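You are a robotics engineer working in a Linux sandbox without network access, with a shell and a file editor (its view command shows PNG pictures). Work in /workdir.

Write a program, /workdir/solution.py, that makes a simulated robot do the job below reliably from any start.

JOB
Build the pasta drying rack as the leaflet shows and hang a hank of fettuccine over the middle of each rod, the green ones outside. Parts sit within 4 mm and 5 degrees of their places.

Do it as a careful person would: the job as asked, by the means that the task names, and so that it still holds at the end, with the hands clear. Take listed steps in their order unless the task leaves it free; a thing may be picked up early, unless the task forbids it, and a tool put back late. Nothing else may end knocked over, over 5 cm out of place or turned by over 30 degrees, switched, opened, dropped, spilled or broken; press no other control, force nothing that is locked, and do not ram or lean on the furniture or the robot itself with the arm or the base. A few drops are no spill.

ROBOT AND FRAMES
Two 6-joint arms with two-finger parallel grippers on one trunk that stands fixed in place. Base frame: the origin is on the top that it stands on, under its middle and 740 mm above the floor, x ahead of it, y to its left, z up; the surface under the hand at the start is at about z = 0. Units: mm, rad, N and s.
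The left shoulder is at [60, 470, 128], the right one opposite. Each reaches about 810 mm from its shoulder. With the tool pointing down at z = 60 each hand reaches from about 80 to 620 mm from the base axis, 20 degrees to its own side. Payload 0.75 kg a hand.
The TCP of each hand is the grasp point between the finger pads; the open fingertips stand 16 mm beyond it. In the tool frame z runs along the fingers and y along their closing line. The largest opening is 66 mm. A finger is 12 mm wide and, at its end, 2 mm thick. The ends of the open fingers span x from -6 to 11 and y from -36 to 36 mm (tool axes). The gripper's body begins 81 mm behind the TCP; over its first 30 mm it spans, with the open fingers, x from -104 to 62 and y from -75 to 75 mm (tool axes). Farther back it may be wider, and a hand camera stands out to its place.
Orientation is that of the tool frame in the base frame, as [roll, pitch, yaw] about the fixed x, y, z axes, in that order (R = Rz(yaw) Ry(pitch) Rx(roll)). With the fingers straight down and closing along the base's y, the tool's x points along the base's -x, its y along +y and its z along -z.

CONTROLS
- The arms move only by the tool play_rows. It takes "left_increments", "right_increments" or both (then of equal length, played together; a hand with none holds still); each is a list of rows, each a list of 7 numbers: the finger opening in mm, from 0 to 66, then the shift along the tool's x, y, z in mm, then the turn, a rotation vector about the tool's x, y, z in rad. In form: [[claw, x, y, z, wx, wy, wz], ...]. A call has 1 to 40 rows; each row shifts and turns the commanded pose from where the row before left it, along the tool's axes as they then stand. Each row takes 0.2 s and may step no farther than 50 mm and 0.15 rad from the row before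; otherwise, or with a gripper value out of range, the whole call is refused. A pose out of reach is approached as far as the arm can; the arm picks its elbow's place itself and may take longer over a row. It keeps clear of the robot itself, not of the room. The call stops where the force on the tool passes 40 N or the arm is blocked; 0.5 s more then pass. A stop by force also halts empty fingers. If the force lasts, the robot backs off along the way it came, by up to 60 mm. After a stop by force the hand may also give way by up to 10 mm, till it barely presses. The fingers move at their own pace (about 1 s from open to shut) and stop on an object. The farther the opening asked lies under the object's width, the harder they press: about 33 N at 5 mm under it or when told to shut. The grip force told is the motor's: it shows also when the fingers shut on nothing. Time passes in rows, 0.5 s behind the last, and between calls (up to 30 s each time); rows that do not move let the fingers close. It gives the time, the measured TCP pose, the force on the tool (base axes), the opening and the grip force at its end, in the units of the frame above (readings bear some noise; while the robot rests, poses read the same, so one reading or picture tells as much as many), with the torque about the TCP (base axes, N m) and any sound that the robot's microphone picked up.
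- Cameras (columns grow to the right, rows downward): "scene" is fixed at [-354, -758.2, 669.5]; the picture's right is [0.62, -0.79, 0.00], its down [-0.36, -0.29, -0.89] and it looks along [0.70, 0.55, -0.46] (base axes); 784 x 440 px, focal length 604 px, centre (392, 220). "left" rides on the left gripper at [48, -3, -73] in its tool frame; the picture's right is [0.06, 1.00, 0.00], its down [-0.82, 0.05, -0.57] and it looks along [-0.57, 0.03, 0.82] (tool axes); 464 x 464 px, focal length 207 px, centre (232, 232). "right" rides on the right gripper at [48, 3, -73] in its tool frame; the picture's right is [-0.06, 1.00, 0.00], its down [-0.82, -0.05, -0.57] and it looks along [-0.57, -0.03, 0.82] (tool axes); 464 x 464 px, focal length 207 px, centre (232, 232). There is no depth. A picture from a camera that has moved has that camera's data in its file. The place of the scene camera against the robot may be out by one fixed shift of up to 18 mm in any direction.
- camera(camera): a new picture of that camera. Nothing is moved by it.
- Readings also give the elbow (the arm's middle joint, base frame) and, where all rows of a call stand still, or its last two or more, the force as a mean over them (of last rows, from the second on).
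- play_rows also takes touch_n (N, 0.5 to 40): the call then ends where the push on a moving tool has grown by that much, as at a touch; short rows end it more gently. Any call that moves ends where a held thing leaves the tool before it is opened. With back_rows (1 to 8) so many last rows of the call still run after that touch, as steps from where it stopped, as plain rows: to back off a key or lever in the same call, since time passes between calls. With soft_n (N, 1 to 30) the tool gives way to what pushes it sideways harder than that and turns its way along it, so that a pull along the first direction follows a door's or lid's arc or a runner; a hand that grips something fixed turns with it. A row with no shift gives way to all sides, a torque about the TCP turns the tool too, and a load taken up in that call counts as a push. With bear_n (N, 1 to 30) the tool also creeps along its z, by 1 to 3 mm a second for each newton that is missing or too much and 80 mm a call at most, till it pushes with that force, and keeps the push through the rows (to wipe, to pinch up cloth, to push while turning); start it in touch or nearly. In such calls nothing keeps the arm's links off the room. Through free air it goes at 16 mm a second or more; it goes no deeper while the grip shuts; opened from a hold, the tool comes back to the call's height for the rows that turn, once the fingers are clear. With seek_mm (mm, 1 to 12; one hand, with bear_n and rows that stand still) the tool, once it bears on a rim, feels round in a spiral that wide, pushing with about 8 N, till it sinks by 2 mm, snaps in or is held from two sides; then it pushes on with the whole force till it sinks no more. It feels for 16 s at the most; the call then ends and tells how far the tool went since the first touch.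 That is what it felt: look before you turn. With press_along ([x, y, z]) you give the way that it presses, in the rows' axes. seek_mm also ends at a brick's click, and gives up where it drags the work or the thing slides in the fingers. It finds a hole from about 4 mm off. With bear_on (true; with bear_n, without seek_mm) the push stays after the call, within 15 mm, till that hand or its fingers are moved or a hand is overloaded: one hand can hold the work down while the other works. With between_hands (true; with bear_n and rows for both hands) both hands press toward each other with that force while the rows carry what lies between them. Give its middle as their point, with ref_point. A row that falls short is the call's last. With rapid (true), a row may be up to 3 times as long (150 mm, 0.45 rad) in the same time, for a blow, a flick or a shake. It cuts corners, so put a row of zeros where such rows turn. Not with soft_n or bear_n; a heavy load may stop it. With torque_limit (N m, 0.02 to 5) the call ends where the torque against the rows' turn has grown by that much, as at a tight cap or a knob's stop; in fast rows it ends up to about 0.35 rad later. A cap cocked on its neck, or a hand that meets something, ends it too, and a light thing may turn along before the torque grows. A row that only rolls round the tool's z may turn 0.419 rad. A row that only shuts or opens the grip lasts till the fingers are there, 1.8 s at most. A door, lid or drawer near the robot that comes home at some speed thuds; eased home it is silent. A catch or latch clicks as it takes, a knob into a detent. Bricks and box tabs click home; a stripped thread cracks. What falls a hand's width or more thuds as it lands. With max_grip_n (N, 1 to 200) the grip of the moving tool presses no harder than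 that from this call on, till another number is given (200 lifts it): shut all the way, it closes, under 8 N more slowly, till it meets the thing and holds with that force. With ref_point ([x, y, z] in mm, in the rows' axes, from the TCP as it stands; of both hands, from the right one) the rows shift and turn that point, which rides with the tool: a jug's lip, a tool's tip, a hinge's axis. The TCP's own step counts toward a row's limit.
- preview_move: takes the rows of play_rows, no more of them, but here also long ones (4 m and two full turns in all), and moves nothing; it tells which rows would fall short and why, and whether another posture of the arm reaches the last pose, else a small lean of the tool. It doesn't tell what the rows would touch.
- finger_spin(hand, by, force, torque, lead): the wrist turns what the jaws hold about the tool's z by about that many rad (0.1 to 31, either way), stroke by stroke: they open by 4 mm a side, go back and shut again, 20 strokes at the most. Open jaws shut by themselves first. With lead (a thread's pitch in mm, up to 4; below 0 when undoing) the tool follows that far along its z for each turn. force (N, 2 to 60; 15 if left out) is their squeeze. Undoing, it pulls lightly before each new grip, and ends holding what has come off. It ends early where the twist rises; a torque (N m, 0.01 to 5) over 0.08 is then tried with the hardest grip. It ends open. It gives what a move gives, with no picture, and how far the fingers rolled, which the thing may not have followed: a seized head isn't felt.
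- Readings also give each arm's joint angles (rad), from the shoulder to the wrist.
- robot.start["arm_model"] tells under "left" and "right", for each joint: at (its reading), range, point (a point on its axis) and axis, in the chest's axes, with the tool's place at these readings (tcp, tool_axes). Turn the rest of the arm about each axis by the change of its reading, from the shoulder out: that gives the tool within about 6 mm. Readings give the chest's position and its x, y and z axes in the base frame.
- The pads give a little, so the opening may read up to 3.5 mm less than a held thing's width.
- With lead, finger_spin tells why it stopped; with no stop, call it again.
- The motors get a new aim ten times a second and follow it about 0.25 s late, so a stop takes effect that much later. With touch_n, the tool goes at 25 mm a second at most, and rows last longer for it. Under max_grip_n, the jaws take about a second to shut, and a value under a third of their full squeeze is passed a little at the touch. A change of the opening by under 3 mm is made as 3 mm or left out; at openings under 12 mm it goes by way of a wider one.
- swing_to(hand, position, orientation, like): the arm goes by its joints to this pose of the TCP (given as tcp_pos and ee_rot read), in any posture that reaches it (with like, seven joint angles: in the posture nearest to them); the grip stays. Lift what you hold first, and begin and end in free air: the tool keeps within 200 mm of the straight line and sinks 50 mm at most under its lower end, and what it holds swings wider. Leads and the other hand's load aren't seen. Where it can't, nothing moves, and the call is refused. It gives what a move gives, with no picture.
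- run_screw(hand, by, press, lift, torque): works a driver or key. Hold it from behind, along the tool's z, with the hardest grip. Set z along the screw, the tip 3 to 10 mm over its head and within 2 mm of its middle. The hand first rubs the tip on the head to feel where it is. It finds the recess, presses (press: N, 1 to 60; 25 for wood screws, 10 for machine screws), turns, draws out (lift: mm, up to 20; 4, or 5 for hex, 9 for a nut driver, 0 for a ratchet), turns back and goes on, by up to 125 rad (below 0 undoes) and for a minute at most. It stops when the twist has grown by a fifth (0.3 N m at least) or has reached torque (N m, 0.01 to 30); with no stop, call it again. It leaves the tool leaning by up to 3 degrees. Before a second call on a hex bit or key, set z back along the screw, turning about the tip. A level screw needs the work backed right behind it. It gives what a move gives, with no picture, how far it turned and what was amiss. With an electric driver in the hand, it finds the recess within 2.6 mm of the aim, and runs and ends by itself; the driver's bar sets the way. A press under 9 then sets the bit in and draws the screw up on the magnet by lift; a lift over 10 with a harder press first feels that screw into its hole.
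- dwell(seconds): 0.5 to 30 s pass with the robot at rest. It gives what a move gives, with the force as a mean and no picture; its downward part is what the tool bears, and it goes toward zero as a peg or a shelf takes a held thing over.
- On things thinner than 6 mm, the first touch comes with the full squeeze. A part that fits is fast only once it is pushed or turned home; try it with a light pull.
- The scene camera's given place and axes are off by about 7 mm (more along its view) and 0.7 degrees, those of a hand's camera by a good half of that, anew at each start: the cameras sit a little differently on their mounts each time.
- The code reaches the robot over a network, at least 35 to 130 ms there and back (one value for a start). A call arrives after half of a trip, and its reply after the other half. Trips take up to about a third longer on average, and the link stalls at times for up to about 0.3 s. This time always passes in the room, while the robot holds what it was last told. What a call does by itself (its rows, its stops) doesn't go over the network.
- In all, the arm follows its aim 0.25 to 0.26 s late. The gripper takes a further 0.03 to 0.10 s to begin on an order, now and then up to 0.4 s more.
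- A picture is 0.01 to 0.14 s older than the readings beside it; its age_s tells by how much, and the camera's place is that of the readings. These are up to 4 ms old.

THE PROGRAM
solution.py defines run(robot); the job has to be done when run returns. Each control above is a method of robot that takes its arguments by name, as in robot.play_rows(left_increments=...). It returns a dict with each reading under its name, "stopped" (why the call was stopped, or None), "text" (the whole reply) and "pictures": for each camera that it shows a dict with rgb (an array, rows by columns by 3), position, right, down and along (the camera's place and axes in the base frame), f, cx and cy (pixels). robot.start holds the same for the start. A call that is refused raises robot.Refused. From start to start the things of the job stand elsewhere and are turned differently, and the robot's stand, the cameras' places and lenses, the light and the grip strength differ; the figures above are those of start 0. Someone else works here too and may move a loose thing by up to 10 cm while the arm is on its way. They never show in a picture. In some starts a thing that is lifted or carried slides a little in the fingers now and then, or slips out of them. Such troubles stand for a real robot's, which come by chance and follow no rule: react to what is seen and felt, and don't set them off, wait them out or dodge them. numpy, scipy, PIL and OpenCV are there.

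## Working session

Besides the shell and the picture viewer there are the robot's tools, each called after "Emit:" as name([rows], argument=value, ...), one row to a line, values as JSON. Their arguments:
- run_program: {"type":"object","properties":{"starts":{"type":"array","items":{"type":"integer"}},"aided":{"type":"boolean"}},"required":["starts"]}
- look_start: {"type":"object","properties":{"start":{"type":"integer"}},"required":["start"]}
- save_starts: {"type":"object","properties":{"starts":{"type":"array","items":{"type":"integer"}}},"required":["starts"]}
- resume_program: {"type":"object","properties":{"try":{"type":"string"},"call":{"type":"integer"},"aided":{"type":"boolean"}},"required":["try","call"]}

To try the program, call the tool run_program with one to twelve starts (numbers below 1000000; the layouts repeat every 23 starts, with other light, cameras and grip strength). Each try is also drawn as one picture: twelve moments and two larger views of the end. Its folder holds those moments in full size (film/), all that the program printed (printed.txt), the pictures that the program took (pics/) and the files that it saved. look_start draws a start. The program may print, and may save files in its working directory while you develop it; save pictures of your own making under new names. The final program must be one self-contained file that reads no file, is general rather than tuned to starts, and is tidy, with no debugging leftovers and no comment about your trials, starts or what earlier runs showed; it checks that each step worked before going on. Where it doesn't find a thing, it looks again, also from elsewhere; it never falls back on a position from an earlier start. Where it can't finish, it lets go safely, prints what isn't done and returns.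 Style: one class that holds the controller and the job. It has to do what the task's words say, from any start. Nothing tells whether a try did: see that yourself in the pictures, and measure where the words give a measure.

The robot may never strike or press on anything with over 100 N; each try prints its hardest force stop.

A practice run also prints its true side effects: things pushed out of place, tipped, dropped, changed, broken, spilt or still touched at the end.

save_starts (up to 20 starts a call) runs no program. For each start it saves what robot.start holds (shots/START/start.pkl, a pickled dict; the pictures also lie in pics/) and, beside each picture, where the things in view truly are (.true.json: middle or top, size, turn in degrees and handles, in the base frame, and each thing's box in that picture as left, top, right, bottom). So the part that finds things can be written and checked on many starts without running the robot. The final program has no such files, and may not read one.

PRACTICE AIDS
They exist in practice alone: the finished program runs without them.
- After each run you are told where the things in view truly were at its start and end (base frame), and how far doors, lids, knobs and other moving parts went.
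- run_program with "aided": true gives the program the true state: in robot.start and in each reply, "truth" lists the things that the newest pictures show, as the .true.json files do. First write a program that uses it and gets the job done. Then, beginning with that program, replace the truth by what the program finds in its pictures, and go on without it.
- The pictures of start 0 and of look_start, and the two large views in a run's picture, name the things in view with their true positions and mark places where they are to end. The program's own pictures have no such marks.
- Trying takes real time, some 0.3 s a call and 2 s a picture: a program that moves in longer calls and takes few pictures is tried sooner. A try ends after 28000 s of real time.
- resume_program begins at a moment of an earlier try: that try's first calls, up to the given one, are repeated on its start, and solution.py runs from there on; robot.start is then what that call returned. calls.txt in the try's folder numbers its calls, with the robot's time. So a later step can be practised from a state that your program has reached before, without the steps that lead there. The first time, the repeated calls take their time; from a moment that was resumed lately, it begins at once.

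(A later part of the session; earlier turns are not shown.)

```bash
cd /workdir && cat src/d_core.py
```

```text
# ---------------------------------------------------------------- the job

class Trouble(Exception):
    """A step did not go as it should."""


class RackBuilder:
    """Holds the estimate of the scene, drives the arms and does the job."""

    OFFSET_SD = np.array([1.3, 0.8, 0.8, 2.7, 2.2, 3.5]) * DEG
    FLEX = np.array([0, 0, 0, 8, 8, 0]) / 1000
    FLEX_SD = np.array([0, 1.5, 3, 8, 8, 0]) / 1000
    SLACK_SD = np.array([0.002, 0.002, 0.002, 0.004, 0.003, 0.004])
    MOUNT_SD = np.array([3, 3, 5, 0.005, 0.005, 0.005])
    SAG = np.array([0, 2.2, 2.6, 9.7, 1.7, 0]) / 1000
    FRICTION = np.array([2.2, 3.8, 2.8, 2.2, 3.6, 2.6]) / 1000
    LOAD_FRICTION = np.array([0, 1.2, 1.2, 0, 0, 0]) / 1000
    REVERSAL = np.array([0.7, 2, 2.5, 3, 3, 3]) / 1000

    def __init__(self, robot):
        self.robot = robot
        self.random = np.random.default_rng(0)
        self.hands = [self.make_hand(name, robot.start) for name in ("left", "right")]
        self.read(robot.start)
        for hand in self.hands:
            hand.aim = hand.measured_at = hand.reading
            hand.command = hand.reading - 0.75 * self.SAG * gravity_torques(hand.shoulder, hand.reading)
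        self.clear_estimate()

    def make_hand(self, name, start):
        joints = start["arm_model"][name]
        sign = np.sign(joints["axis"][0][2])
        return Record(name=name, shoulder=np.add(start["chest position"], joints["point"][1]),
                      signs=np.array([sign, 1, 1, sign, 1, sign]), claw=66.0, load=None, grip=None, focus=0 * Z,
                      given_mount=inverse(self.reported_pose(name, start)) @ camera_pose(start["pictures"][name]),
                      way=np.zeros(6), rest=np.zeros(6))

    def other(self, hand):
        return self.hands[hand is self.hands[0]]

    # ------------------------------------------------------------ the estimate

    def clear_estimate(self):
        """Knows nothing of the scene. Till it is surveyed, the hands stay high and away from the back."""
        self.covariance = np.zeros((0, 0))
        for hand in self.hands:
            hand.errors, hand.mount = np.outer((0, 1, 0), self.FLEX), hand.given_mount
            hand.slot = self.add_states(np.diag(np.r_[self.OFFSET_SD, self.FLEX_SD, self.SLACK_SD, self.MOUNT_SD] ** 2))
        self.eyes = [Record(pose=np.eye(4), slot=self.add_states(np.zeros((6, 6)))) for _ in range(4)]
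        self.parts, self.steps, self.base, self.target = [], [], None, None
        self.floor, self.fences = 200.0, [fence((520, 900), (-900, 900), 330)]

    def add_states(self, covariance):
        n = len(self.covariance)
        self.covariance = np.pad(self.covariance, (0, len(covariance)))
        self.covariance[n:, n:] = covariance
        return np.arange(n, len(self.covariance))

    def add_part(self, kind, T, covariance, ground=None):
        part = Record(kind=kind, shape=MODELS[kind], holder=None, seat=None, quality=None, lost=False, finder=None,
                      searches=0, failures=0, bad_grips=[], slot=self.add_states(np.zeros((6, 6))))
        self.parts.append(part)
        self.reset(part, T, covariance, ground=ground)
        return part

    def reset(self, part, T, covariance, holder=None, ground=None):
        """Starts a part's estimate anew at pose T, fixed to a hand, to another part or to the room."""
        if part.holder:
            part.holder.load = None
        if part.seat:
            part.seat.part = None
        if holder:
            holder.load = part
        part.holder, part.ground, part.seat, part.doubts, part.lift = holder, ground, None, 0, LIFT
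        part.pose = inverse(self.frame(part)) @ T
        self.transform(part.slot, np.zeros((6, 6)), covariance)

    def transform(self, slot, J, noise):
        """Maps the errors of six states by J and adds noise to them."""
        self.covariance[slot] = J @ self.covariance[slot]
        self.covariance[:, slot] = self.covariance[:, slot] @ J.T
        self.covariance[np.ix_(slot, slot)] += noise

    def loosen(self, part, covariance):
        self.transform(part.slot, np.eye(6), covariance)

    def jostle(self):
        """Allows for the rack having been nudged, and for its parts having shifted within their play."""
        self.loosen(self.base, spread(self.base.pose, 0.6, 0, 0, 0.15))
        for part in self.parts:
            if part.seat:
                fit, home = FITS[part.kind], part.seat.home
                pivot = adjoint(shift(fit.pivot))
                part.pose = home @ motion(0.85 * twist_between(home, part.pose))
                self.transform(part.slot, 0.85 * np.eye(6), 0.28 * pivot @ fit.slack @ pivot.T)

    @staticmethod
    def reported_pose(name, reply):
        return pose(Rotation.from_euler("xyz", reply[name + "_ee_rot"]).as_matrix(), reply[name + "_tcp_pos"])

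    def read(self, reply):
        """Takes from a reply the fingers' openings, and the joint angles that give the tools' poses."""
        for hand in self.hands:
            hand.width = reply[hand.name + "_gripper_width"]
            q = np.delete(reply[hand.name + "_joint angles"], 2) * hand.signs
            for _ in range(2):
                T = forward(hand.shoulder, q)
                q = q + np.linalg.solve(tool_twists(hand.shoulder, q), twist_between(T, self.reported_pose(hand.name, reply)))
            hand.reading = q

    @staticmethod
    def slack_kept(hand, q):
        """The share of each joint's slack, as last measured, that still holds in posture q."""
        return np.exp(-np.abs(q - hand.measured_at) / 0.3 - norm(q - hand.measured_at) / 0.8)

    def age_slack(self, hand):
        keep = 0.97 * self.slack_kept(hand, hand.reading)
        hand.errors[2] *= keep
        self.transform(hand.slot[12:18], np.diag(keep), np.diag((1 - keep ** 2) * self.SLACK_SD ** 2))
        hand.measured_at = hand.reading

    def joint_error(self, hand, q):
        return (hand.errors[0] + hand.errors[1] * gravity_torques(hand.shoulder, q)
                + hand.errors[2] * self.slack_kept(hand, q))

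    def joints(self, hand):
        return hand.reading + self.joint_error(hand, hand.reading)

    def tool(self, hand):
        return forward(hand.shoulder, self.joints(hand))

    def camera(self, hand):
        return self.tool(hand) @ hand.mount

    def frame(self, part):
        return self.tool(part.holder) if part.holder else self.where(part.ground) if part.ground else np.eye(4)

    def where(self, part):
        return self.frame(part) @ part.pose

    def tool_jacobian(self, hand):
        twists = joint_twists(hand.shoulder, self.joints(hand))
        J = np.zeros((6, len(self.covariance)))
        J[:, hand.slot[:18]] = np.hstack([twists, twists * gravity_torques(hand.shoulder, hand.reading), twists])
        return J

    def camera_jacobian(self, hand):
        J = self.tool_jacobian(hand)
        J[:, hand.slot[18:]] = adjoint(self.camera(hand))
        return J

    def part_jacobian(self, part):
        J = (self.tool_jacobian(part.holder) if part.holder else self.part_jacobian(part.ground) if part.ground
             else np.zeros((6, len(self.covariance))))
        J[:, part.slot] = adjoint(self.where(part))
        return J

    def sight_jacobian(self, hand, part):
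        """How the states move a part, in its own axes, against a hand's camera."""
        return adjoint(inverse(self.where(part))) @ (self.part_jacobian(part) - self.camera_jacobian(hand))

    def update(self, A, fit, floor):
        """Kalman update by an edge fit; A maps the states to the fitted twist."""
        damping = np.linalg.inv(np.eye(6) + fit.information @ floor)
        information, evidence = damping @ fit.information, damping @ fit.evidence
        PA = self.covariance @ A.T
        gain = PA @ np.linalg.inv(np.eye(6) + information @ A @ PA)
        step = gain @ evidence
        self.covariance -= gain @ information @ PA.T
        self.covariance = (self.covariance + self.covariance.T) / 2
        for hand in self.hands:
            hand.errors += step[hand.slot[:18]].reshape(3, 6)
            hand.mount = hand.mount @ motion(step[hand.slot[18:]])
        for thing in self.parts + self.eyes:
            thing.pose = thing.pose @ motion(step[thing.slot])

    def add_eye(self, hand):
        """Keeps a camera's present pose among the states, so that later pictures correct it too."""
        eye = Record(pose=self.camera(hand), slot=self.eyes.pop(0).slot)
        J = adjoint(inverse(eye.pose)) @ self.camera_jacobian(hand)
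        self.covariance[eye.slot] = J @ self.covariance
        self.covariance[:, eye.slot] = self.covariance @ J.T
        self.eyes.append(eye)
        return eye

    # ------------------------------------------------------------ looking

    def mask_robot(self, view, hand):
        """Marks in the view's depth image what the hand's own fingers and the other arm hide."""
        balls = moved(inverse(view.eye.pose), self.arm_balls(self.other(hand)))
        cells = np.stack(np.meshgrid(*[np.arange(1.5, n, 4) for n in view.size]), -1)
        rays = unit(np.dstack([(cells - view.centre) / view.f, np.ones(cells.shape[:2])])).astype(np.float32)
        along = rays @ balls[:, :3].T.astype(np.float32)
        inside = np.square(balls[:, 3] + 1) + np.square(along) - np.square(balls[:, :3]).sum(1)
        reach = np.where((inside > 0) & (along > 0), along - np.sqrt(np.abs(inside)), np.inf).min(-1)
        depth = cv2.erode((reach * rays[..., 2]).astype(np.float32), np.ones((2, 2)))
        view.depth = cv2.resize(depth, tuple(view.size.tolist()), interpolation=cv2.INTER_NEAREST)
        for hull in FINGER_HULLS:
            for side in (1, -1):
                points = apply(inverse(hand.mount), (hull + Y * hand.width / 2) * [1, side, 1])
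                outline = cv2.convexHull(np.rint(project(view, points)).astype(np.int32))
                cv2.fillConvexPoly(view.depth, outline, 0)
                cv2.polylines(view.depth, [outline], True, 0, 5)
        rail = project(view, apply(inverse(hand.mount), np.array([17.0, 0, -75])))
        view.depth[max(int(rail[1]) - 12, 380):] = 0

    def fit_fingers(self, view, hand):
        """Finds where the camera sits on the hand from the outline of the empty fingers."""
        ends = FINGER_EDGES + Y * hand.width / 2
        shape = model([box((0, 1), (0, 1), (0, 1))], [(e, [Z, -Z], False) for e in np.vstack([ends, ends * [1, -1, 1]])])
        M = inverse(hand.mount)
        A = np.zeros((6, len(self.covariance)))
        A[:, hand.slot[18:]] = -adjoint(hand.mount)
        fit = fit_edges(view, shape, M, A @ self.covariance @ A.T)
        if fit and fit.quality > 0.5:
            self.update(A, fit, np.diag([0.3, 0.1, 0.3, 0.003, 0.003, 0.003]) ** 2)

    def occluders(self, part, camera):
        back = inverse(camera)
        T = self.where(part)
        solids = []
        for thing in self.parts:
            if thing is not part and not thing.lost:
                U = self.where(thing)
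                sight, at = T[:3, 3] - camera[:3, 3], U[:3, 3] - camera[:3, 3]
                aside = at - sight * np.clip(at @ sight / (sight @ sight), 0, 1)
                if norm(aside) < thing.shape.radius + part.shape.radius:
                    solids.append((thing.shape.boxes, back @ U))
        return solids

    def leeway(self, part, far=False):
        """How a part may have moved unseen: slid down or turned in the fingers, slid along its rod,
        or been nudged where it lies."""
        if part.holder:
            J, down = adjoint(inverse(part.pose) @ shift(8 * Z)), np.r_[self.tool(part.holder)[2, :3] * [1, 0, 1], 0 * Z]
            slide = np.diag(np.square([2.5, 0.5, 2.5, 1.5 * DEG, (15 if far else 5) * DEG, DEG]))
            return J @ (slide + np.outer(down, down) * (13 if far else 4) ** 2) @ J.T
        if part.seat and part.kind.endswith("hank"):
            return np.diag(np.square([9, 2, 1, 2 * DEG, DEG, DEG]))
        if part.kind not in FITS:
            return spread(self.where(part), 5, 0, 0, 2)
        return spread(self.where(part), 4, 2, 2.5, 3)

    def measure(self, view, hand, part):
        """Fits one part to a view and, if the fit is good, updates the estimate by it. A part
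        that is held or fits poorly is fitted again as if it had moved."""
        camera, A = self.camera(hand), self.sight_jacobian(hand, part)
        M, doubt, others = inverse(camera) @ self.where(part), A @ self.covariance @ A.T, self.occluders(part, camera)
        vague = np.trace(doubt[:3, :3]) > 14 ** 2
        fit = None if vague and part.kind in FITS else fit_edges(view, part.shape, M, doubt, others)
        if fit is None or fit.count < (30 if vague else 12):
            return
        leeways = ([self.leeway(part), self.leeway(part, far=True)] if part.holder
                   else [self.leeway(part)] if fit.quality < 0.75 and fit.count >= 30 else [])
        for leeway in leeways:
            again = fit.quality < 0.9 and fit_edges(view, part.shape, M, doubt + leeway, others)
            if again and again.quality - 0.006 * again.surprise > max(fit.quality + (0.07 if part.holder else 0.14), 0.62):
                self.loosen(part, leeway)
                fit = again
        view.fits.append((part, fit))
        part.quality = np.average([fit.quality, 0.75], weights=[fit.count, 15])
        part.doubts = 0 if fit.quality > 0.7 else part.doubts + (fit.quality < 0.5 and fit.count >= 25)
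        if fit.quality >= 0.55:
            sight = apply(M, fit.points).mean(0) @ M[:3, :3]
            level, turn = MODEL_ERRORS.get(part.kind, (0.1, 0.001))
            floor = np.diag(np.repeat([level, turn], 3) ** 2)
            floor[:3, :3] += np.outer(sight, sight) * (0.05 if part.holder is hand else 0.25 / part.shape.girth) ** 2
            self.update(A, fit, floor)

    def look(self, hand, calibrate=False):
        """Takes a picture with a hand's camera and fits all known parts to it, sure ones first."""
        view = make_view(self.robot.camera(camera=hand.name)["pictures"][hand.name])
        for either in self.hands:
            self.age_slack(either)
        if calibrate:
            self.fit_fingers(view, hand)
        view.eye = self.add_eye(hand)
        self.mask_robot(view, hand)
        for part in self.parts:
            part.quality = None
            if part.holder:
                self.loosen(part, np.diag(np.repeat([0.1, 0.001], 3) ** 2))
        self.measure_all(view, hand, self.parts)
        return view

    def measure_all(self, view, hand, parts):
        """Till the base has tied the two arms' frames together, each hand measures only what it has found."""
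        for part in sorted(parts, key=lambda part: (part.doubts, part.kind != "base", -part.shape.radius)):
            known = self.steps or (part.ground or part).finder is hand
            if known and not part.lost and norm((self.where(part) - view.eye.pose)[:3, 3]) < 520:
                self.measure(view, hand, part)

    # ------------------------------------------------------------ clearance

    def arm_balls(self, hand):
        q = self.joints(hand)
        return np.vstack([link_balls(hand.shoulder, q), foot_balls(hand.shoulder),
                          moved(forward(hand.shoulder, q), gripper_balls(hand.width))])

    def solids(self, but=()):
        return self.fences + [(part.shape.boxes, self.where(part)) for part in self.parts
                              if not part.lost and all(part is not other for other in but)]

    def clearance_test(self, hand, opening, solids, carried=None, alone=False):
        """A function that gives the arm's least gap to the room in a posture."""
        own = gripper_balls(opening)
        if carried is not None:
            own = np.vstack([own, carried])
        robot = np.vstack([TRUNK_BALLS, foot_balls(self.other(hand).shoulder) if alone else self.arm_balls(self.other(hand))])
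        foot = foot_balls(hand.shoulder)

        def gap(q):
            tool = moved(forward(hand.shoulder, q), own)
            balls = np.vstack([tool, link_balls(hand.shoulder, q)])
            return min(gap_to_solids(balls, solids), (tool[:, 2] - tool[:, 3]).min() - self.floor,
                       gap_between(balls, robot) - 12, gap_between(tool, foot))
        return gap

    def clearance_now(self, hand):
        load = hand.load
        return self.clearance_test(hand, max(hand.claw, hand.width), self.solids(but=[load]),
                                   moved(load.pose, part_balls(load.shape)) if load else None)

    def route(self, hand, goal):
        """A collision-free way in joint space from where the arm is to the goal, or None."""
        start, gap = self.joints(hand), self.clearance_now(hand)
        reach = np.array([550, 550, 400, 200, 220, 120])
        ends = [(q, min(gap(q), 22) - 2) for q in (start, goal)]
        known = {}

        def free(a, b):
            key = a.tobytes() + b.tobytes()
            if key not in known:
                path = np.linspace(a, b, int(norm((b - a) * reach) / 18) + 2)
                order = np.argsort(np.arange(len(path)) * 0.618 % 1)
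                known[key] = all(gap(q) > min([20] + [g + 0.12 * norm((q - end) * reach) for end, g in ends])
                                 for q in path[order])
            return known[key]

        def raised(q, by):
            straight_up = solve(hand.shoulder, shift(400 * by * Z) @ forward(hand.shoulder, q))
            return [q] if not by else [up for up in (straight_up, q - by * np.eye(6)[1]) if up is not None]

        lifts = (0, 0.1, 0.2, 0.35, 0.5, 0.7)
        for a, b in sorted(((a, b) for a in lifts for b in lifts), key=sum):
            for first in raised(start, a):
                for last in raised(goal, b):
                    if free(start, first) and free(last, goal) and free(first, last):
                        return [first, last, goal]
        for _ in range(300):
            first, last = (np.clip(q + self.random.normal(size=6) * 0.3 - 0.3 * np.eye(6)[1], JOINT_LOW, JOINT_HIGH)
                           for q in (start, goal))
            if free(start, first) and free(last, goal) and free(first, last):
                return [first, last, goal]
        return None

    # ------------------------------------------------------------ moving

    def play(self, hand, commands, **options):
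        """Sends joint commands, one a row, as the tool's steps between them."""
        for i in range(0, len(commands), 40):
            poses = [forward(hand.shoulder, q) for q in [hand.command, *commands[i:i + 40]]]
            rows = [[float(hand.claw), *twist_between(A, B).tolist()] for A, B in zip(poses, poses[1:])]
            reply = self.robot.play_rows(**{hand.name + "_increments": rows}, **options)
            hand.command = np.array(commands[i:i + 40][-1])
            self.read(reply)
            if reply["stopped"] or "out of reach" in reply["text"]:
                hand.command = hand.aim = hand.reading
                raise Trouble(f"the {hand.name} arm was stopped: {reply['stopped'] or 'out of reach'}")
            if hand.load and not hand.claw and not self.grips(hand):
                raise Trouble(f"the {hand.load.kind} has left the {hand.name} hand")

    @staticmethod
    def grips(hand):
        return -5 < hand.width - hand.grip.width < 4

    def lead(self, hand, q):
        """How far the command must be ahead of the joints, against their sag and friction."""
        torque = gravity_torques(hand.shoulder, q)
        return (self.FRICTION + self.LOAD_FRICTION * np.abs(torque)) * hand.way - self.SAG * torque

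    def follow(self, hand, path, pace, free=True):
        """Moves through true joint angles at `pace` mm a row. What the arm falls short by in
        free air is added to the next commands."""
        corners, way_length = [hand.command], norm(path[-1] - self.joints(hand))
        for q in path:
            wanted = q - self.joint_error(hand, q)
            hand.rest = hand.rest * np.exp(-norm(wanted + hand.rest - hand.aim) / 0.7)
            hand.way = np.clip(hand.way + (wanted + hand.rest - hand.aim) / self.REVERSAL, -1, 1)
            hand.aim = wanted + hand.rest
            corners.append(hand.aim + self.lead(hand, wanted))
        fine = np.vstack([np.linspace(a, b, int(np.abs(b - a).max() / 0.03) + 2) for a, b in zip(corners, corners[1:])])
        poses = [forward(hand.shoulder, q) for q in fine]
        steps = [twist_between(A, B) for A, B in zip(poses, poses[1:])]
        length = np.r_[0, np.cumsum([max(norm(s[:3]), 300 * norm(s[3:]), 200 * np.abs(dq).max(), 1e-9)
                                     for s, dq in zip(steps, np.diff(fine, axis=0))])]
        rows = int(length[-1] / pace) + 1
        strides = np.r_[0.35, 0.7, np.ones(rows - 1), 0.6, 0.3] if rows > 2 else np.ones(rows)
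        marks = np.cumsum(strides) / strides.sum() * length[-1]
        self.play(hand, np.array([np.interp(marks, length, column) for column in fine.T]).T)
        if free:
            tip = shift(apply(hand.load.pose, hand.focus) if hand.load else 0 * Z)
            twists = adjoint(inverse(tip)) @ tool_twists(hand.shoulder, wanted)
            miss = np.clip(twists @ (wanted - hand.reading), *np.outer((-1, 1), np.repeat([6, 0.02], 3)))
            hand.rest = hand.rest + np.linalg.solve(twists, miss * np.repeat([0.45 if way_length > 0.15 else 0.75, 0.2], 3))

    def travel(self, hand, goal):
        """Moves to a posture by a clear way; tells whether there is one."""
        path = self.route(hand, goal)
        if path:
            self.follow(hand, path, 30 if hand.load else 40)
        return bool(path)

    def glide(self, hand, T, pace=14.0, free=True):
        """Moves the tool in a straight line to pose T."""
        start = self.tool(hand)
        twist = twist_between(start, T)
        count = int(norm(twist[:3]) / 15) + 1
        path = [solve(hand.shoulder, start @ motion(twist * (i + 1) / count), 0.04) for i in range(count)]
        if path[-1] is None:
            raise Trouble(f"the {hand.name} arm cannot reach its aim")
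        self.follow(hand, [q for q in path if q is not None], pace, free)

    def settle(self, hand, T, tolerance, tries=4):
        """Glides to T and corrects until the tool is within the tolerance."""
        for _ in range(tries):
            self.glide(hand, T)
            miss = twist_between(T, self.tool(hand))
            if norm(miss[:3]) < tolerance and norm(miss[3:]) < DEG:
                break

    def set_fingers(self, hand, opening, **options):
        hand.claw = opening
        self.play(hand, [hand.command], **options)

    def withdraw(self, hand, height):
        """Takes a hand out of the work as far as the way is clear: an empty one backwards,
        and then straight up to that height."""
        gap, T, path = self.clearance_now(hand), self.tool(hand), []
        least = min(gap(self.joints(hand)), 4) - 2
        for step, count in ((-10 * T[:3, 2], 0 if hand.load or least >= 2 else 4), (10 * Z, 30)):
            for _ in range(count):
                q = solve(hand.shoulder, shift(step) @ T)
                if q is None or gap(q) < least or T[2, 3] > height:
                    break
                T = shift(step) @ T
                path.append(q)
        if path:
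            self.follow(hand, path, 16)

    # ------------------------------------------------------------ the two arms

    @staticmethod
    def swept_balls(hand, postures, opening=66.0):
        return np.vstack([np.vstack([link_balls(hand.shoulder, q), moved(forward(hand.shoulder, q), gripper_balls(opening))])
                          for q in postures])

    def park(self, hand):
        q = np.array([-0.25 * np.sign(hand.shoulder[1]), -0.55, 1.75, 0, 1.5, 0])
        if norm(self.joints(hand) - q) > 0.15 and not self.travel(hand, q):
            raise Trouble(f"the {hand.name} arm cannot get out of the way")

    def make_way(self, hand, postures):
        """Parks the other arm if it stands near any of this arm's coming postures."""
        if gap_between(self.swept_balls(hand, postures), self.arm_balls(self.other(hand))) < 25:
            self.park(self.other(hand))

    def go(self, hand, q):
        """Travels to a posture, with the other arm parked first if it bars the way."""
        self.make_way(hand, [q])
        if not self.travel(hand, q):
            self.park(self.other(hand))
            if not self.travel(hand, q):
                raise Trouble(f"there is no clear way for the {hand.name} arm")
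```

```bash
cd /workdir && cat src/e_find.py src/f_plan.py
```

```text
    # ------------------------------------------------------------ finding things

    def overlook(self, hand, point, reach, views, beside=0 * Z):
        """Looks down on a point from about that far, from a side unlike those of the earlier
        views and at right angles to the direction `beside`, and adds the new view to them."""
        options = []
        for azimuth, lean, far in product(np.arange(0, 360, 15) * DEG, (5, 15, 25, 40), (1, 1.2, max(1.3, 280 / reach))):
            T = pose(rot_z(azimuth) @ rot_y((180 - lean) * DEG), point) @ shift(-reach * far * Z)
            q = solve(hand.shoulder, T)
            if q is not None:
                side = unit((T @ hand.mount)[:3, 3] - point)
                alike = sum(np.exp(-(norm(side - unit(view.eye.pose[:3, 3] - point)) / 0.4) ** 2) for view in views)
                cost = strain(q) + abs(lean - 15) / 40 + 2 * far + 2 * alike - 2 * norm(np.cross(side, beside)[2])
                options.append((cost + 0.2 * self.random.random(), q))
        self.park(self.other(hand))
        hand.claw = 66.0
        gap = self.clearance_now(hand)
        clear = (q for _, q in sorted(options, key=lambda option: option[0]) if gap(q) > 22)
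        if not any(self.travel(hand, q) for q in islice(clear, 4)):
            raise Trouble(f"the {hand.name} camera cannot get a view")
        views.append(self.look(hand, calibrate=True))

    def sight(self, hand, part, T, view):
        """Takes in that the hand's last view shows a part at what the estimate takes for pose T."""
        information = np.diag(np.repeat([4, DEG], 3) ** -2.0)
        fit = Record(information=information, evidence=information @ twist_between(self.where(part), T))
        self.update(self.sight_jacobian(hand, part), fit, np.zeros((6, 6)))
        part.lost, part.finder = False, hand
        self.measure_all(view, hand, [part])

    def add_level_part(self, kind, T):
        """Adds a thing that stands on the table, somewhere about pose T."""
        turn, height = OUTLINES[kind].rests[0]
        T = level_pose([*T[:2, 3], height], T[:3, 0] * [1, 1, 0]) @ pose(turn)
        return self.add_part(kind, T, spread(T, 60, 0.4, 0.1, 15))

    def ground_at(self, T):
        """The base or tray that a part at pose T lies on, if any."""
        for part in self.parts:
            if part.kind in ("base", *KITS) and not part.lost:
                if (np.abs(apply(inverse(part.pose), T[:3, 3])[:2]) < OUTLINES[part.kind].half[:2]).all():
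                    return part
        return None

    def recognise(self, part, views, reach):
        """Searches the views for a part, and starts its estimate anew where it is found."""
        last = self.where(part)
        part.lost = True
        known = [(other.shape.boxes, self.where(other)) for other in self.parts if not other.lost and other.ground is not part]
        found = search(part.kind, views, known, last, reach, self.random)
        if not found.sure:
            return False
        T = min((found.pose @ twin for twin in twins(part.kind)), key=lambda U: norm(twist_between(last, U)[3:]))
        part.lost, part.doubts = False, 0
        if norm(T[:3, 3] - last[:3, 3]) < 4 and turn_between(part.kind, last, T) < 4 * DEG:
            return True
        if part.kind not in FITS:
            T = level_pose([*T[:2, 3], last[2, 3]], T[:3, 0] * [1, 1, 0]) @ pose(OUTLINES[part.kind].rests[0][0])
            self.reset(part, T, spread(T, 5, 0.4, 0.1, 2))
        elif part.seat and norm(T[:3, 3] - self.seat_pose(part.seat)[:3, 3]) < 8:
            self.loosen(part, self.leeway(part))
        else:
            T = level_pose(T[:3, 3], T[:3, 0]) if part.kind == "rod" else T
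            self.reset(part, T, spread(T, 3, 3, 3, 3), ground=self.ground_at(T))
        return True

    def find(self, part):
        """Looks for a lost part round its last place from several sides, farther each time,
        and checks what it finds from nearer by."""
        place = self.where(part)[:3, 3]
        hands = sorted((hand for hand in self.hands if not hand.load), key=lambda hand: norm(hand.shoulder - place))
        hand, views = hands[-(part.searches == 2)], []
        part.searches += 1
        height = 2 * max(height for _, height in OUTLINES[part.kind].rests) if part.kind in FITS else 200
        for either in self.hands:
            self.withdraw(either, height + 50)
        self.floor = height
        for _ in range(3):
            self.overlook(hand, place * [1, 1, part.seat is not None], 290, views)
        if self.recognise(part, views, 60 + 70 * part.searches) and part.kind in FITS:
            for _ in range(2):
                self.overlook(hand, self.where(part)[:3, 3], 170, views)
            self.recognise(part, views[-3:], 15)
        self.floor = 0.0
        if part.lost:
            raise Trouble(f"a {part.kind} is not to be seen")
        self.measure_all(views[-1], hand, [part])
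        part.searches = 0

    def survey_tray(self, hand):
        """Finds the tray on a hand's side, and which of its parts lie in their places."""
        place, views = np.array([330, 0.55 * hand.shoulder[1], 0]), []
        kinds = [kind for kind in KITS if all(part.kind != kind for part in self.parts)]
        for _ in range(4):
            self.overlook(hand, place, 320, views)
            found = max((search_tray(kind, views[-1], place, self.random) for kind in kinds), key=lambda fit: fit.merit + fit.kit)
            if found.merit > SURE and found.kit > 0.75:
                break
        else:
            raise Trouble(f"no tray is to be seen on the {hand.name}")
        tray, views = self.add_level_part(found.kind, found.pose), views[-1:]
        self.sight(hand, tray, found.pose, views[0])
        kit = [self.add_part(kind, tray.pose @ shift(at), spread(tray.pose, 1.5, 0.5, 0.7, 1), tray) for kind, at in KITS[tray.kind]]
        self.measure_all(views[0], hand, kit)
        for _ in range(3):
            self.overlook(hand, tray.pose[:3, 3], 290, views)
        if sum(self.recognise(part, views[1:], 0) for part in kit) < 3 or not self.recognise(tray, views[1:], 0):
            raise Trouble(f"the pictures of the {tray.kind} do not agree")
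        return tray, views[1:]

    def survey_base(self, hand, place):
        """Finds the base with one hand's camera; the second hand thereby learns the first one's frame."""
        views = []
        if self.base:
            self.base.lost = True
        for count in range(1, 8):
            self.overlook(hand, place, 290, views)
            if count >= 3:
                known = [(part.shape.boxes, self.where(part)) for part in self.parts if not part.lost]
                found = search("base", views[-3:], known, self.base.pose if self.base else shift(place), 200, self.random)
                if found.merit > SURE:
                    self.base = self.base or self.add_level_part("base", found.pose)
                    T = max((found.pose @ twin for twin in twins("base")), key=lambda U: U[:3, 0] @ self.base.pose[:3, 0])
                    return self.sight(hand, self.base, T, views[-1])
        raise Trouble("the base is not to be seen")

    def survey(self):
        """Finds the trays with their parts, the leaflet and the base."""
        self.clear_estimate()
        for hand in self.hands:
            self.look(hand, calibrate=True)
        fences, places = [fence((700, 900), (-900, 900), 900)], []
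        for hand in self.hands:
            tray, views = self.survey_tray(hand)
            places.append(tray.pose[:3, 3])
            fences.append(fence((150, 900), tray.pose[1, 3] + np.sign(hand.shoulder[1]) * np.array([240, 900]), 100))
            if tray.kind == "pasta tray":
                leaflet = self.add_level_part("leaflet", pose(rot_z(-np.pi / 2), places[-1] + 250 * X))
                if self.recognise(leaflet, views, 200):
                    self.loosen(leaflet, spread(leaflet.pose, 20, 0, 0, 3))
                    self.sight(hand, leaflet, leaflet.pose, views[-1])
                else:
                    leaflet.searches = np.inf
                    fences += self.fences
        for hand in self.hands[::-1]:
            self.survey_base(hand, self.base.pose[:3, 3] if self.base else np.mean(places, axis=0))
        self.floor, self.fences = 0.0, fences
        self.lay_out_seats()

    # ------------------------------------------------------------ planning

    def lay_out_seats(self):
        """The leaflet's steps, each a list of seats: the places of its parts on the base."""
        def seat(kind, at, *supports):
            return Record(kind=kind, home=shift(at), supports=supports, part=None, redone=0)

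        ground = Record(part=self.base)
        posts = [seat("post", (x, 0, 89), ground) for x in (-POST_X, POST_X)]
        bars = [seat("bar", (post.home[0, 3], 0, 170.5), post) for post in posts]
        rods = [seat("rod", (0, y, 177), *bars) for y in NOTCH_Y]
        self.steps = [posts, bars, rods] + [[seat(kind, (0, rod.home[1, 3], 131), rod) for rod in pair]
                                            for kind, pair in (("yellow hank", rods[1:3]), ("green hank", rods[::3]))]

    def seat_pose(self, seat):
        """Where the part of a seat belongs, given where the parts under it are."""
        home = self.base.pose @ seat.home
        if seat.kind == "post" or any(support.part is None for support in seat.supports):
            return home
        under = [self.where(support.part) for support in seat.supports]
        if seat.kind == "bar":
            return pose(home[:3, :3], apply(under[0], 81.5 * Z))
        if seat.kind == "rod":
            a, b = (apply(T, np.array([0, seat.home[1, 3], 6.7])) for T in under)
            T = level_pose((a + b) / 2, b - a)
        else:
            T = level_pose(under[0][:3, 3], under[0][:3, 0]) @ shift(-HANK_ARCH * Z)
        return T @ shift(X * apply(inverse(T), home[:3, 3])[0] / 2)

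    def choices(self, kind):
        return [(hand, grip) for hand in self.hands for grip in GRASPS[kind]]

    @staticmethod
    def stance(hand, grip, T, raised, solids, cost=0.0, **more):
        """A way to hold a part at pose T: the postures there, backed off and raised. None if out of reach."""
        tool, postures = T @ grip.tool, []
        for U in (tool, tool @ shift(-BACK_OFF * Z), raised @ grip.tool):
            postures.append(solve(hand.shoulder, U))
            if postures[-1] is None or np.abs(postures[-1] - postures[0]).max() > 0.9:
                return None
        return Record(hand=hand, grip=grip, pose=T, postures=postures, solids=solids, crowding=None,
                      cost=cost + grip.cost / 2 + 2 * max(map(strain, postures)), **more)

    def crowding(self, stance):
        """A cost for how near a stance comes to other things."""
        if stance.crowding is None:
            there, back, up = stance.postures
            opened, shut = (self.clearance_test(stance.hand, width, stance.solids, alone=True)
                            for width in (stance.grip.opening, stance.grip.width))
            gap = opened(there)
            if gap > stance.grip.least:
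                gap = min(gap, opened(0.6 * there + 0.4 * back), opened(back) - 3, shut((there + up) / 2), shut(up) - 3)
            stance.crowding = 4 * max(1 - gap / 12, 0) ** 2 if gap > stance.grip.least else np.inf
        return stance.crowding

    def picks(self, parts):
        found = []
        for part in parts:
            T, solids = self.where(part), self.solids(but=[part])
            for hand, grip in self.choices(part.kind):
                cost = part.failures + 3 * sum(hand is h and grip is g for h, g in part.bad_grips)
                found.append(self.stance(hand, grip, T, shift(part.lift * Z) @ T, solids, cost, part=part))
        return list(filter(None, found))

    def places(self, choices, seat, solids):
        goal, fit, found = self.seat_pose(seat), FITS[seat.kind], []
        for twin, swing in product(twins(seat.kind), fit.swings):
            raised, cost = over(seat.kind, goal, fit.rise, swing) @ twin, np.abs(swing) @ [1.5, 12]
            ends = {drop: over(seat.kind, goal, drop, swing) @ twin for drop in {grip.drop for _, grip in choices}}
            found += [self.stance(hand, grip, ends[grip.drop], raised, solids, cost, seat=seat, twin=twin, swing=swing)
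                      for hand, grip in choices]
        return list(filter(None, found))

    def cheapest(self, picks, places):
        """The cheapest pair of a pick and a place that have the same hand and grip, or None."""
        by_choice, best = {}, None
        for place in places:
            by_choice.setdefault((place.hand.name, id(place.grip)), []).append(place)
        pairs = [Record(pick=pick, place=place, cost=pick.cost + place.cost + 0.3 * (1 - place.pose[2, :3] @ pick.pose[2, :3]))
                 for pick in picks for place in by_choice.get((pick.hand.name, id(pick.grip)), ())]
        for pair in sorted(pairs, key=lambda pair: pair.cost):
            if best and pair.cost >= best.cost:
                break
            for end in (pair.pick, pair.place):
                pair.cost += self.crowding(end) if np.isfinite(pair.cost) else 0
            if pair.cost < (best.cost if best else np.inf):
                best = pair
        return best

    def free_spots(self, kind, solids):
        """Random poses in which a part would rest clear of all else, on the table, the base or a tray."""
        balls = part_balls(MODELS[kind])
        for _ in range(2500):
            rests = OUTLINES[kind].rests
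            turn, height = rests[self.random.integers(len(rests))]
            T = pose(rot_z(self.random.uniform(0, 2 * np.pi)) @ turn, [*self.random.uniform((130, -520), (500, 420)), height])
            ground = self.ground_at(T)
            T[2, 3] += (24 if ground is self.base else 4) if ground else 0
            there = moved(shift(7 * Z) @ T, balls)
            if gap_to_solids(there, solids) > 5 and gap_between(there, TRUNK_BALLS) > 30:
                if not ground or (np.abs(apply(inverse(ground.pose), there[:, :3])[:, :2]) < OUTLINES[ground.kind].half[:2]).all():
                    yield T

    def detour(self, picks, seat, solids):
        """The first leg of a way to a seat on which the part is set down and taken anew, or None."""
        def usable(stances):
            sorts = {}
            for s in sorted(stances, key=lambda s: s.cost):
                alike = sorts.setdefault((s.hand.name, s.grip.width, s.grip.depth), [])
                if len(alike) < 12 and np.isfinite(self.crowding(s)):
                    alike.append(s)
            return sum(sorts.values(), [])

        def choices_of(stances):
            return list({(s.hand.name, id(s.grip)): (s.hand, s.grip) for s in stances}.values())

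        def stances_at(T, rise, others):
            return [s for hand, grip in choices_of(others) if (s := self.stance(hand, grip, T, shift(rise * Z) @ T, solids, seat=None))]

        picks, places = usable(picks), usable(self.places(self.choices(seat.kind), seat, solids))
        others = [other for step in self.steps for other in step
                  if other.kind == seat.kind and other.part is None and other is not seat]
        stops = [(self.seat_pose(other), other) for other in others] + [(T, None) for T in self.free_spots(seat.kind, solids)]
        found = []
        for T, other in stops if picks and places else ():
            first = self.cheapest(picks, self.places(choices_of(picks), other, solids) if other else stances_at(T, LIFT, picks))
            second = first and self.cheapest(stances_at(T, FITS[seat.kind].rise if other else LIFT, places), places)
            if second:
                first.cost += second.cost + 2 * (other is None and T[2, 3] > 50)
                found.append(first)
                if len(found) == 12:
                    break
        return min(found, key=lambda pair: pair.cost, default=None)

    def candidates(self, kind):
        """The loose parts of a kind, and the solids that stay; a part that lies on the rack goes first."""
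        loose = [part for part in self.parts if part.kind == kind and not (part.seat or part.lost)]
        loose = [part for part in loose if part.ground is self.base][:1] or loose
        if not loose:
            for part in self.parts:
                if part.kind == kind:
                    part.searches %= 4
            raise Trouble(f"there is no {kind} left to take")
        return loose, self.solids(but=loose if len(loose) == 1 else ())

    def choose_seat(self, seats):
        """Of a step's open seats, the one that would get hardest to fill after the others,
        or else the one that keeps the rack best in balance."""
        if len(seats) == 1:
            return seats[0]
        kind = seats[0].kind
        parts, solids = self.candidates(kind)
        picks = [self.picks([part]) for part in parts]
        moment = sum(seat.home[1, 3] for step in self.steps for seat in step if seat.part)

        def costs(seat, more):
            places = self.places(self.choices(kind), seat, solids + more)
            return [plan.cost if (plan := self.cheapest(stances, places)) else 30 for stances in picks]

        def urgency(seat):
            others = [(MODELS[kind].boxes, self.seat_pose(other)) for other in seats if other is not seat]
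            now = min(costs(seat, []))
            return np.mean(costs(seat, others)) - now + 30 * (now == 30) - abs(moment + seat.home[1, 3]) / 40

        return max(seats, key=urgency)

    def viewpoint(self, hand, targets, busy, beside):
        """A posture from which the hand's camera sees the target points, clear of the `busy`
        balls, and if it can at right angles to the direction `beside`."""
        middle, options, solids = np.mean(targets, axis=0), [], self.solids()
        for azimuth in np.arange(0, 360, 20) * DEG:
            aligned = abs(unit(beside[:2]) @ [np.cos(azimuth), np.sin(azimuth)])
            for lean, roll, reach in product((30, 45, 60, 75), range(4), (90, 130, 190, 270)):
                R = rot_z(azimuth) @ rot_y((180 - lean) * DEG) @ rot_z(roll * np.pi / 2)
                T = pose(R, middle) @ shift((-0.1 * reach, 0, -reach))
                q = solve(hand.shoulder, T)
                if q is not None:
                    cost = strain(q) + reach / 90 + abs(lean - 55) / 60 + 1.2 * aligned ** 2
                    options.append((cost + 0.15 * norm(q - hand.reading), q, T))
        gap = self.clearance_test(hand, 66, solids, alone=True)
        for _, q, T in sorted(options, key=lambda option: option[0])[:400]:
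            eye = (T @ hand.mount)[:3, 3]
            sight = np.vstack([beads(eye, target + 0.15 * (eye - target), 3) for target in targets])
            if (gap_between(self.swept_balls(hand, [q]), busy) > 30 and gap_between(sight, busy) > 3 and gap(q) > 25
                    and gap_to_solids(sight, solids) > 0):
                return q
        return None
```

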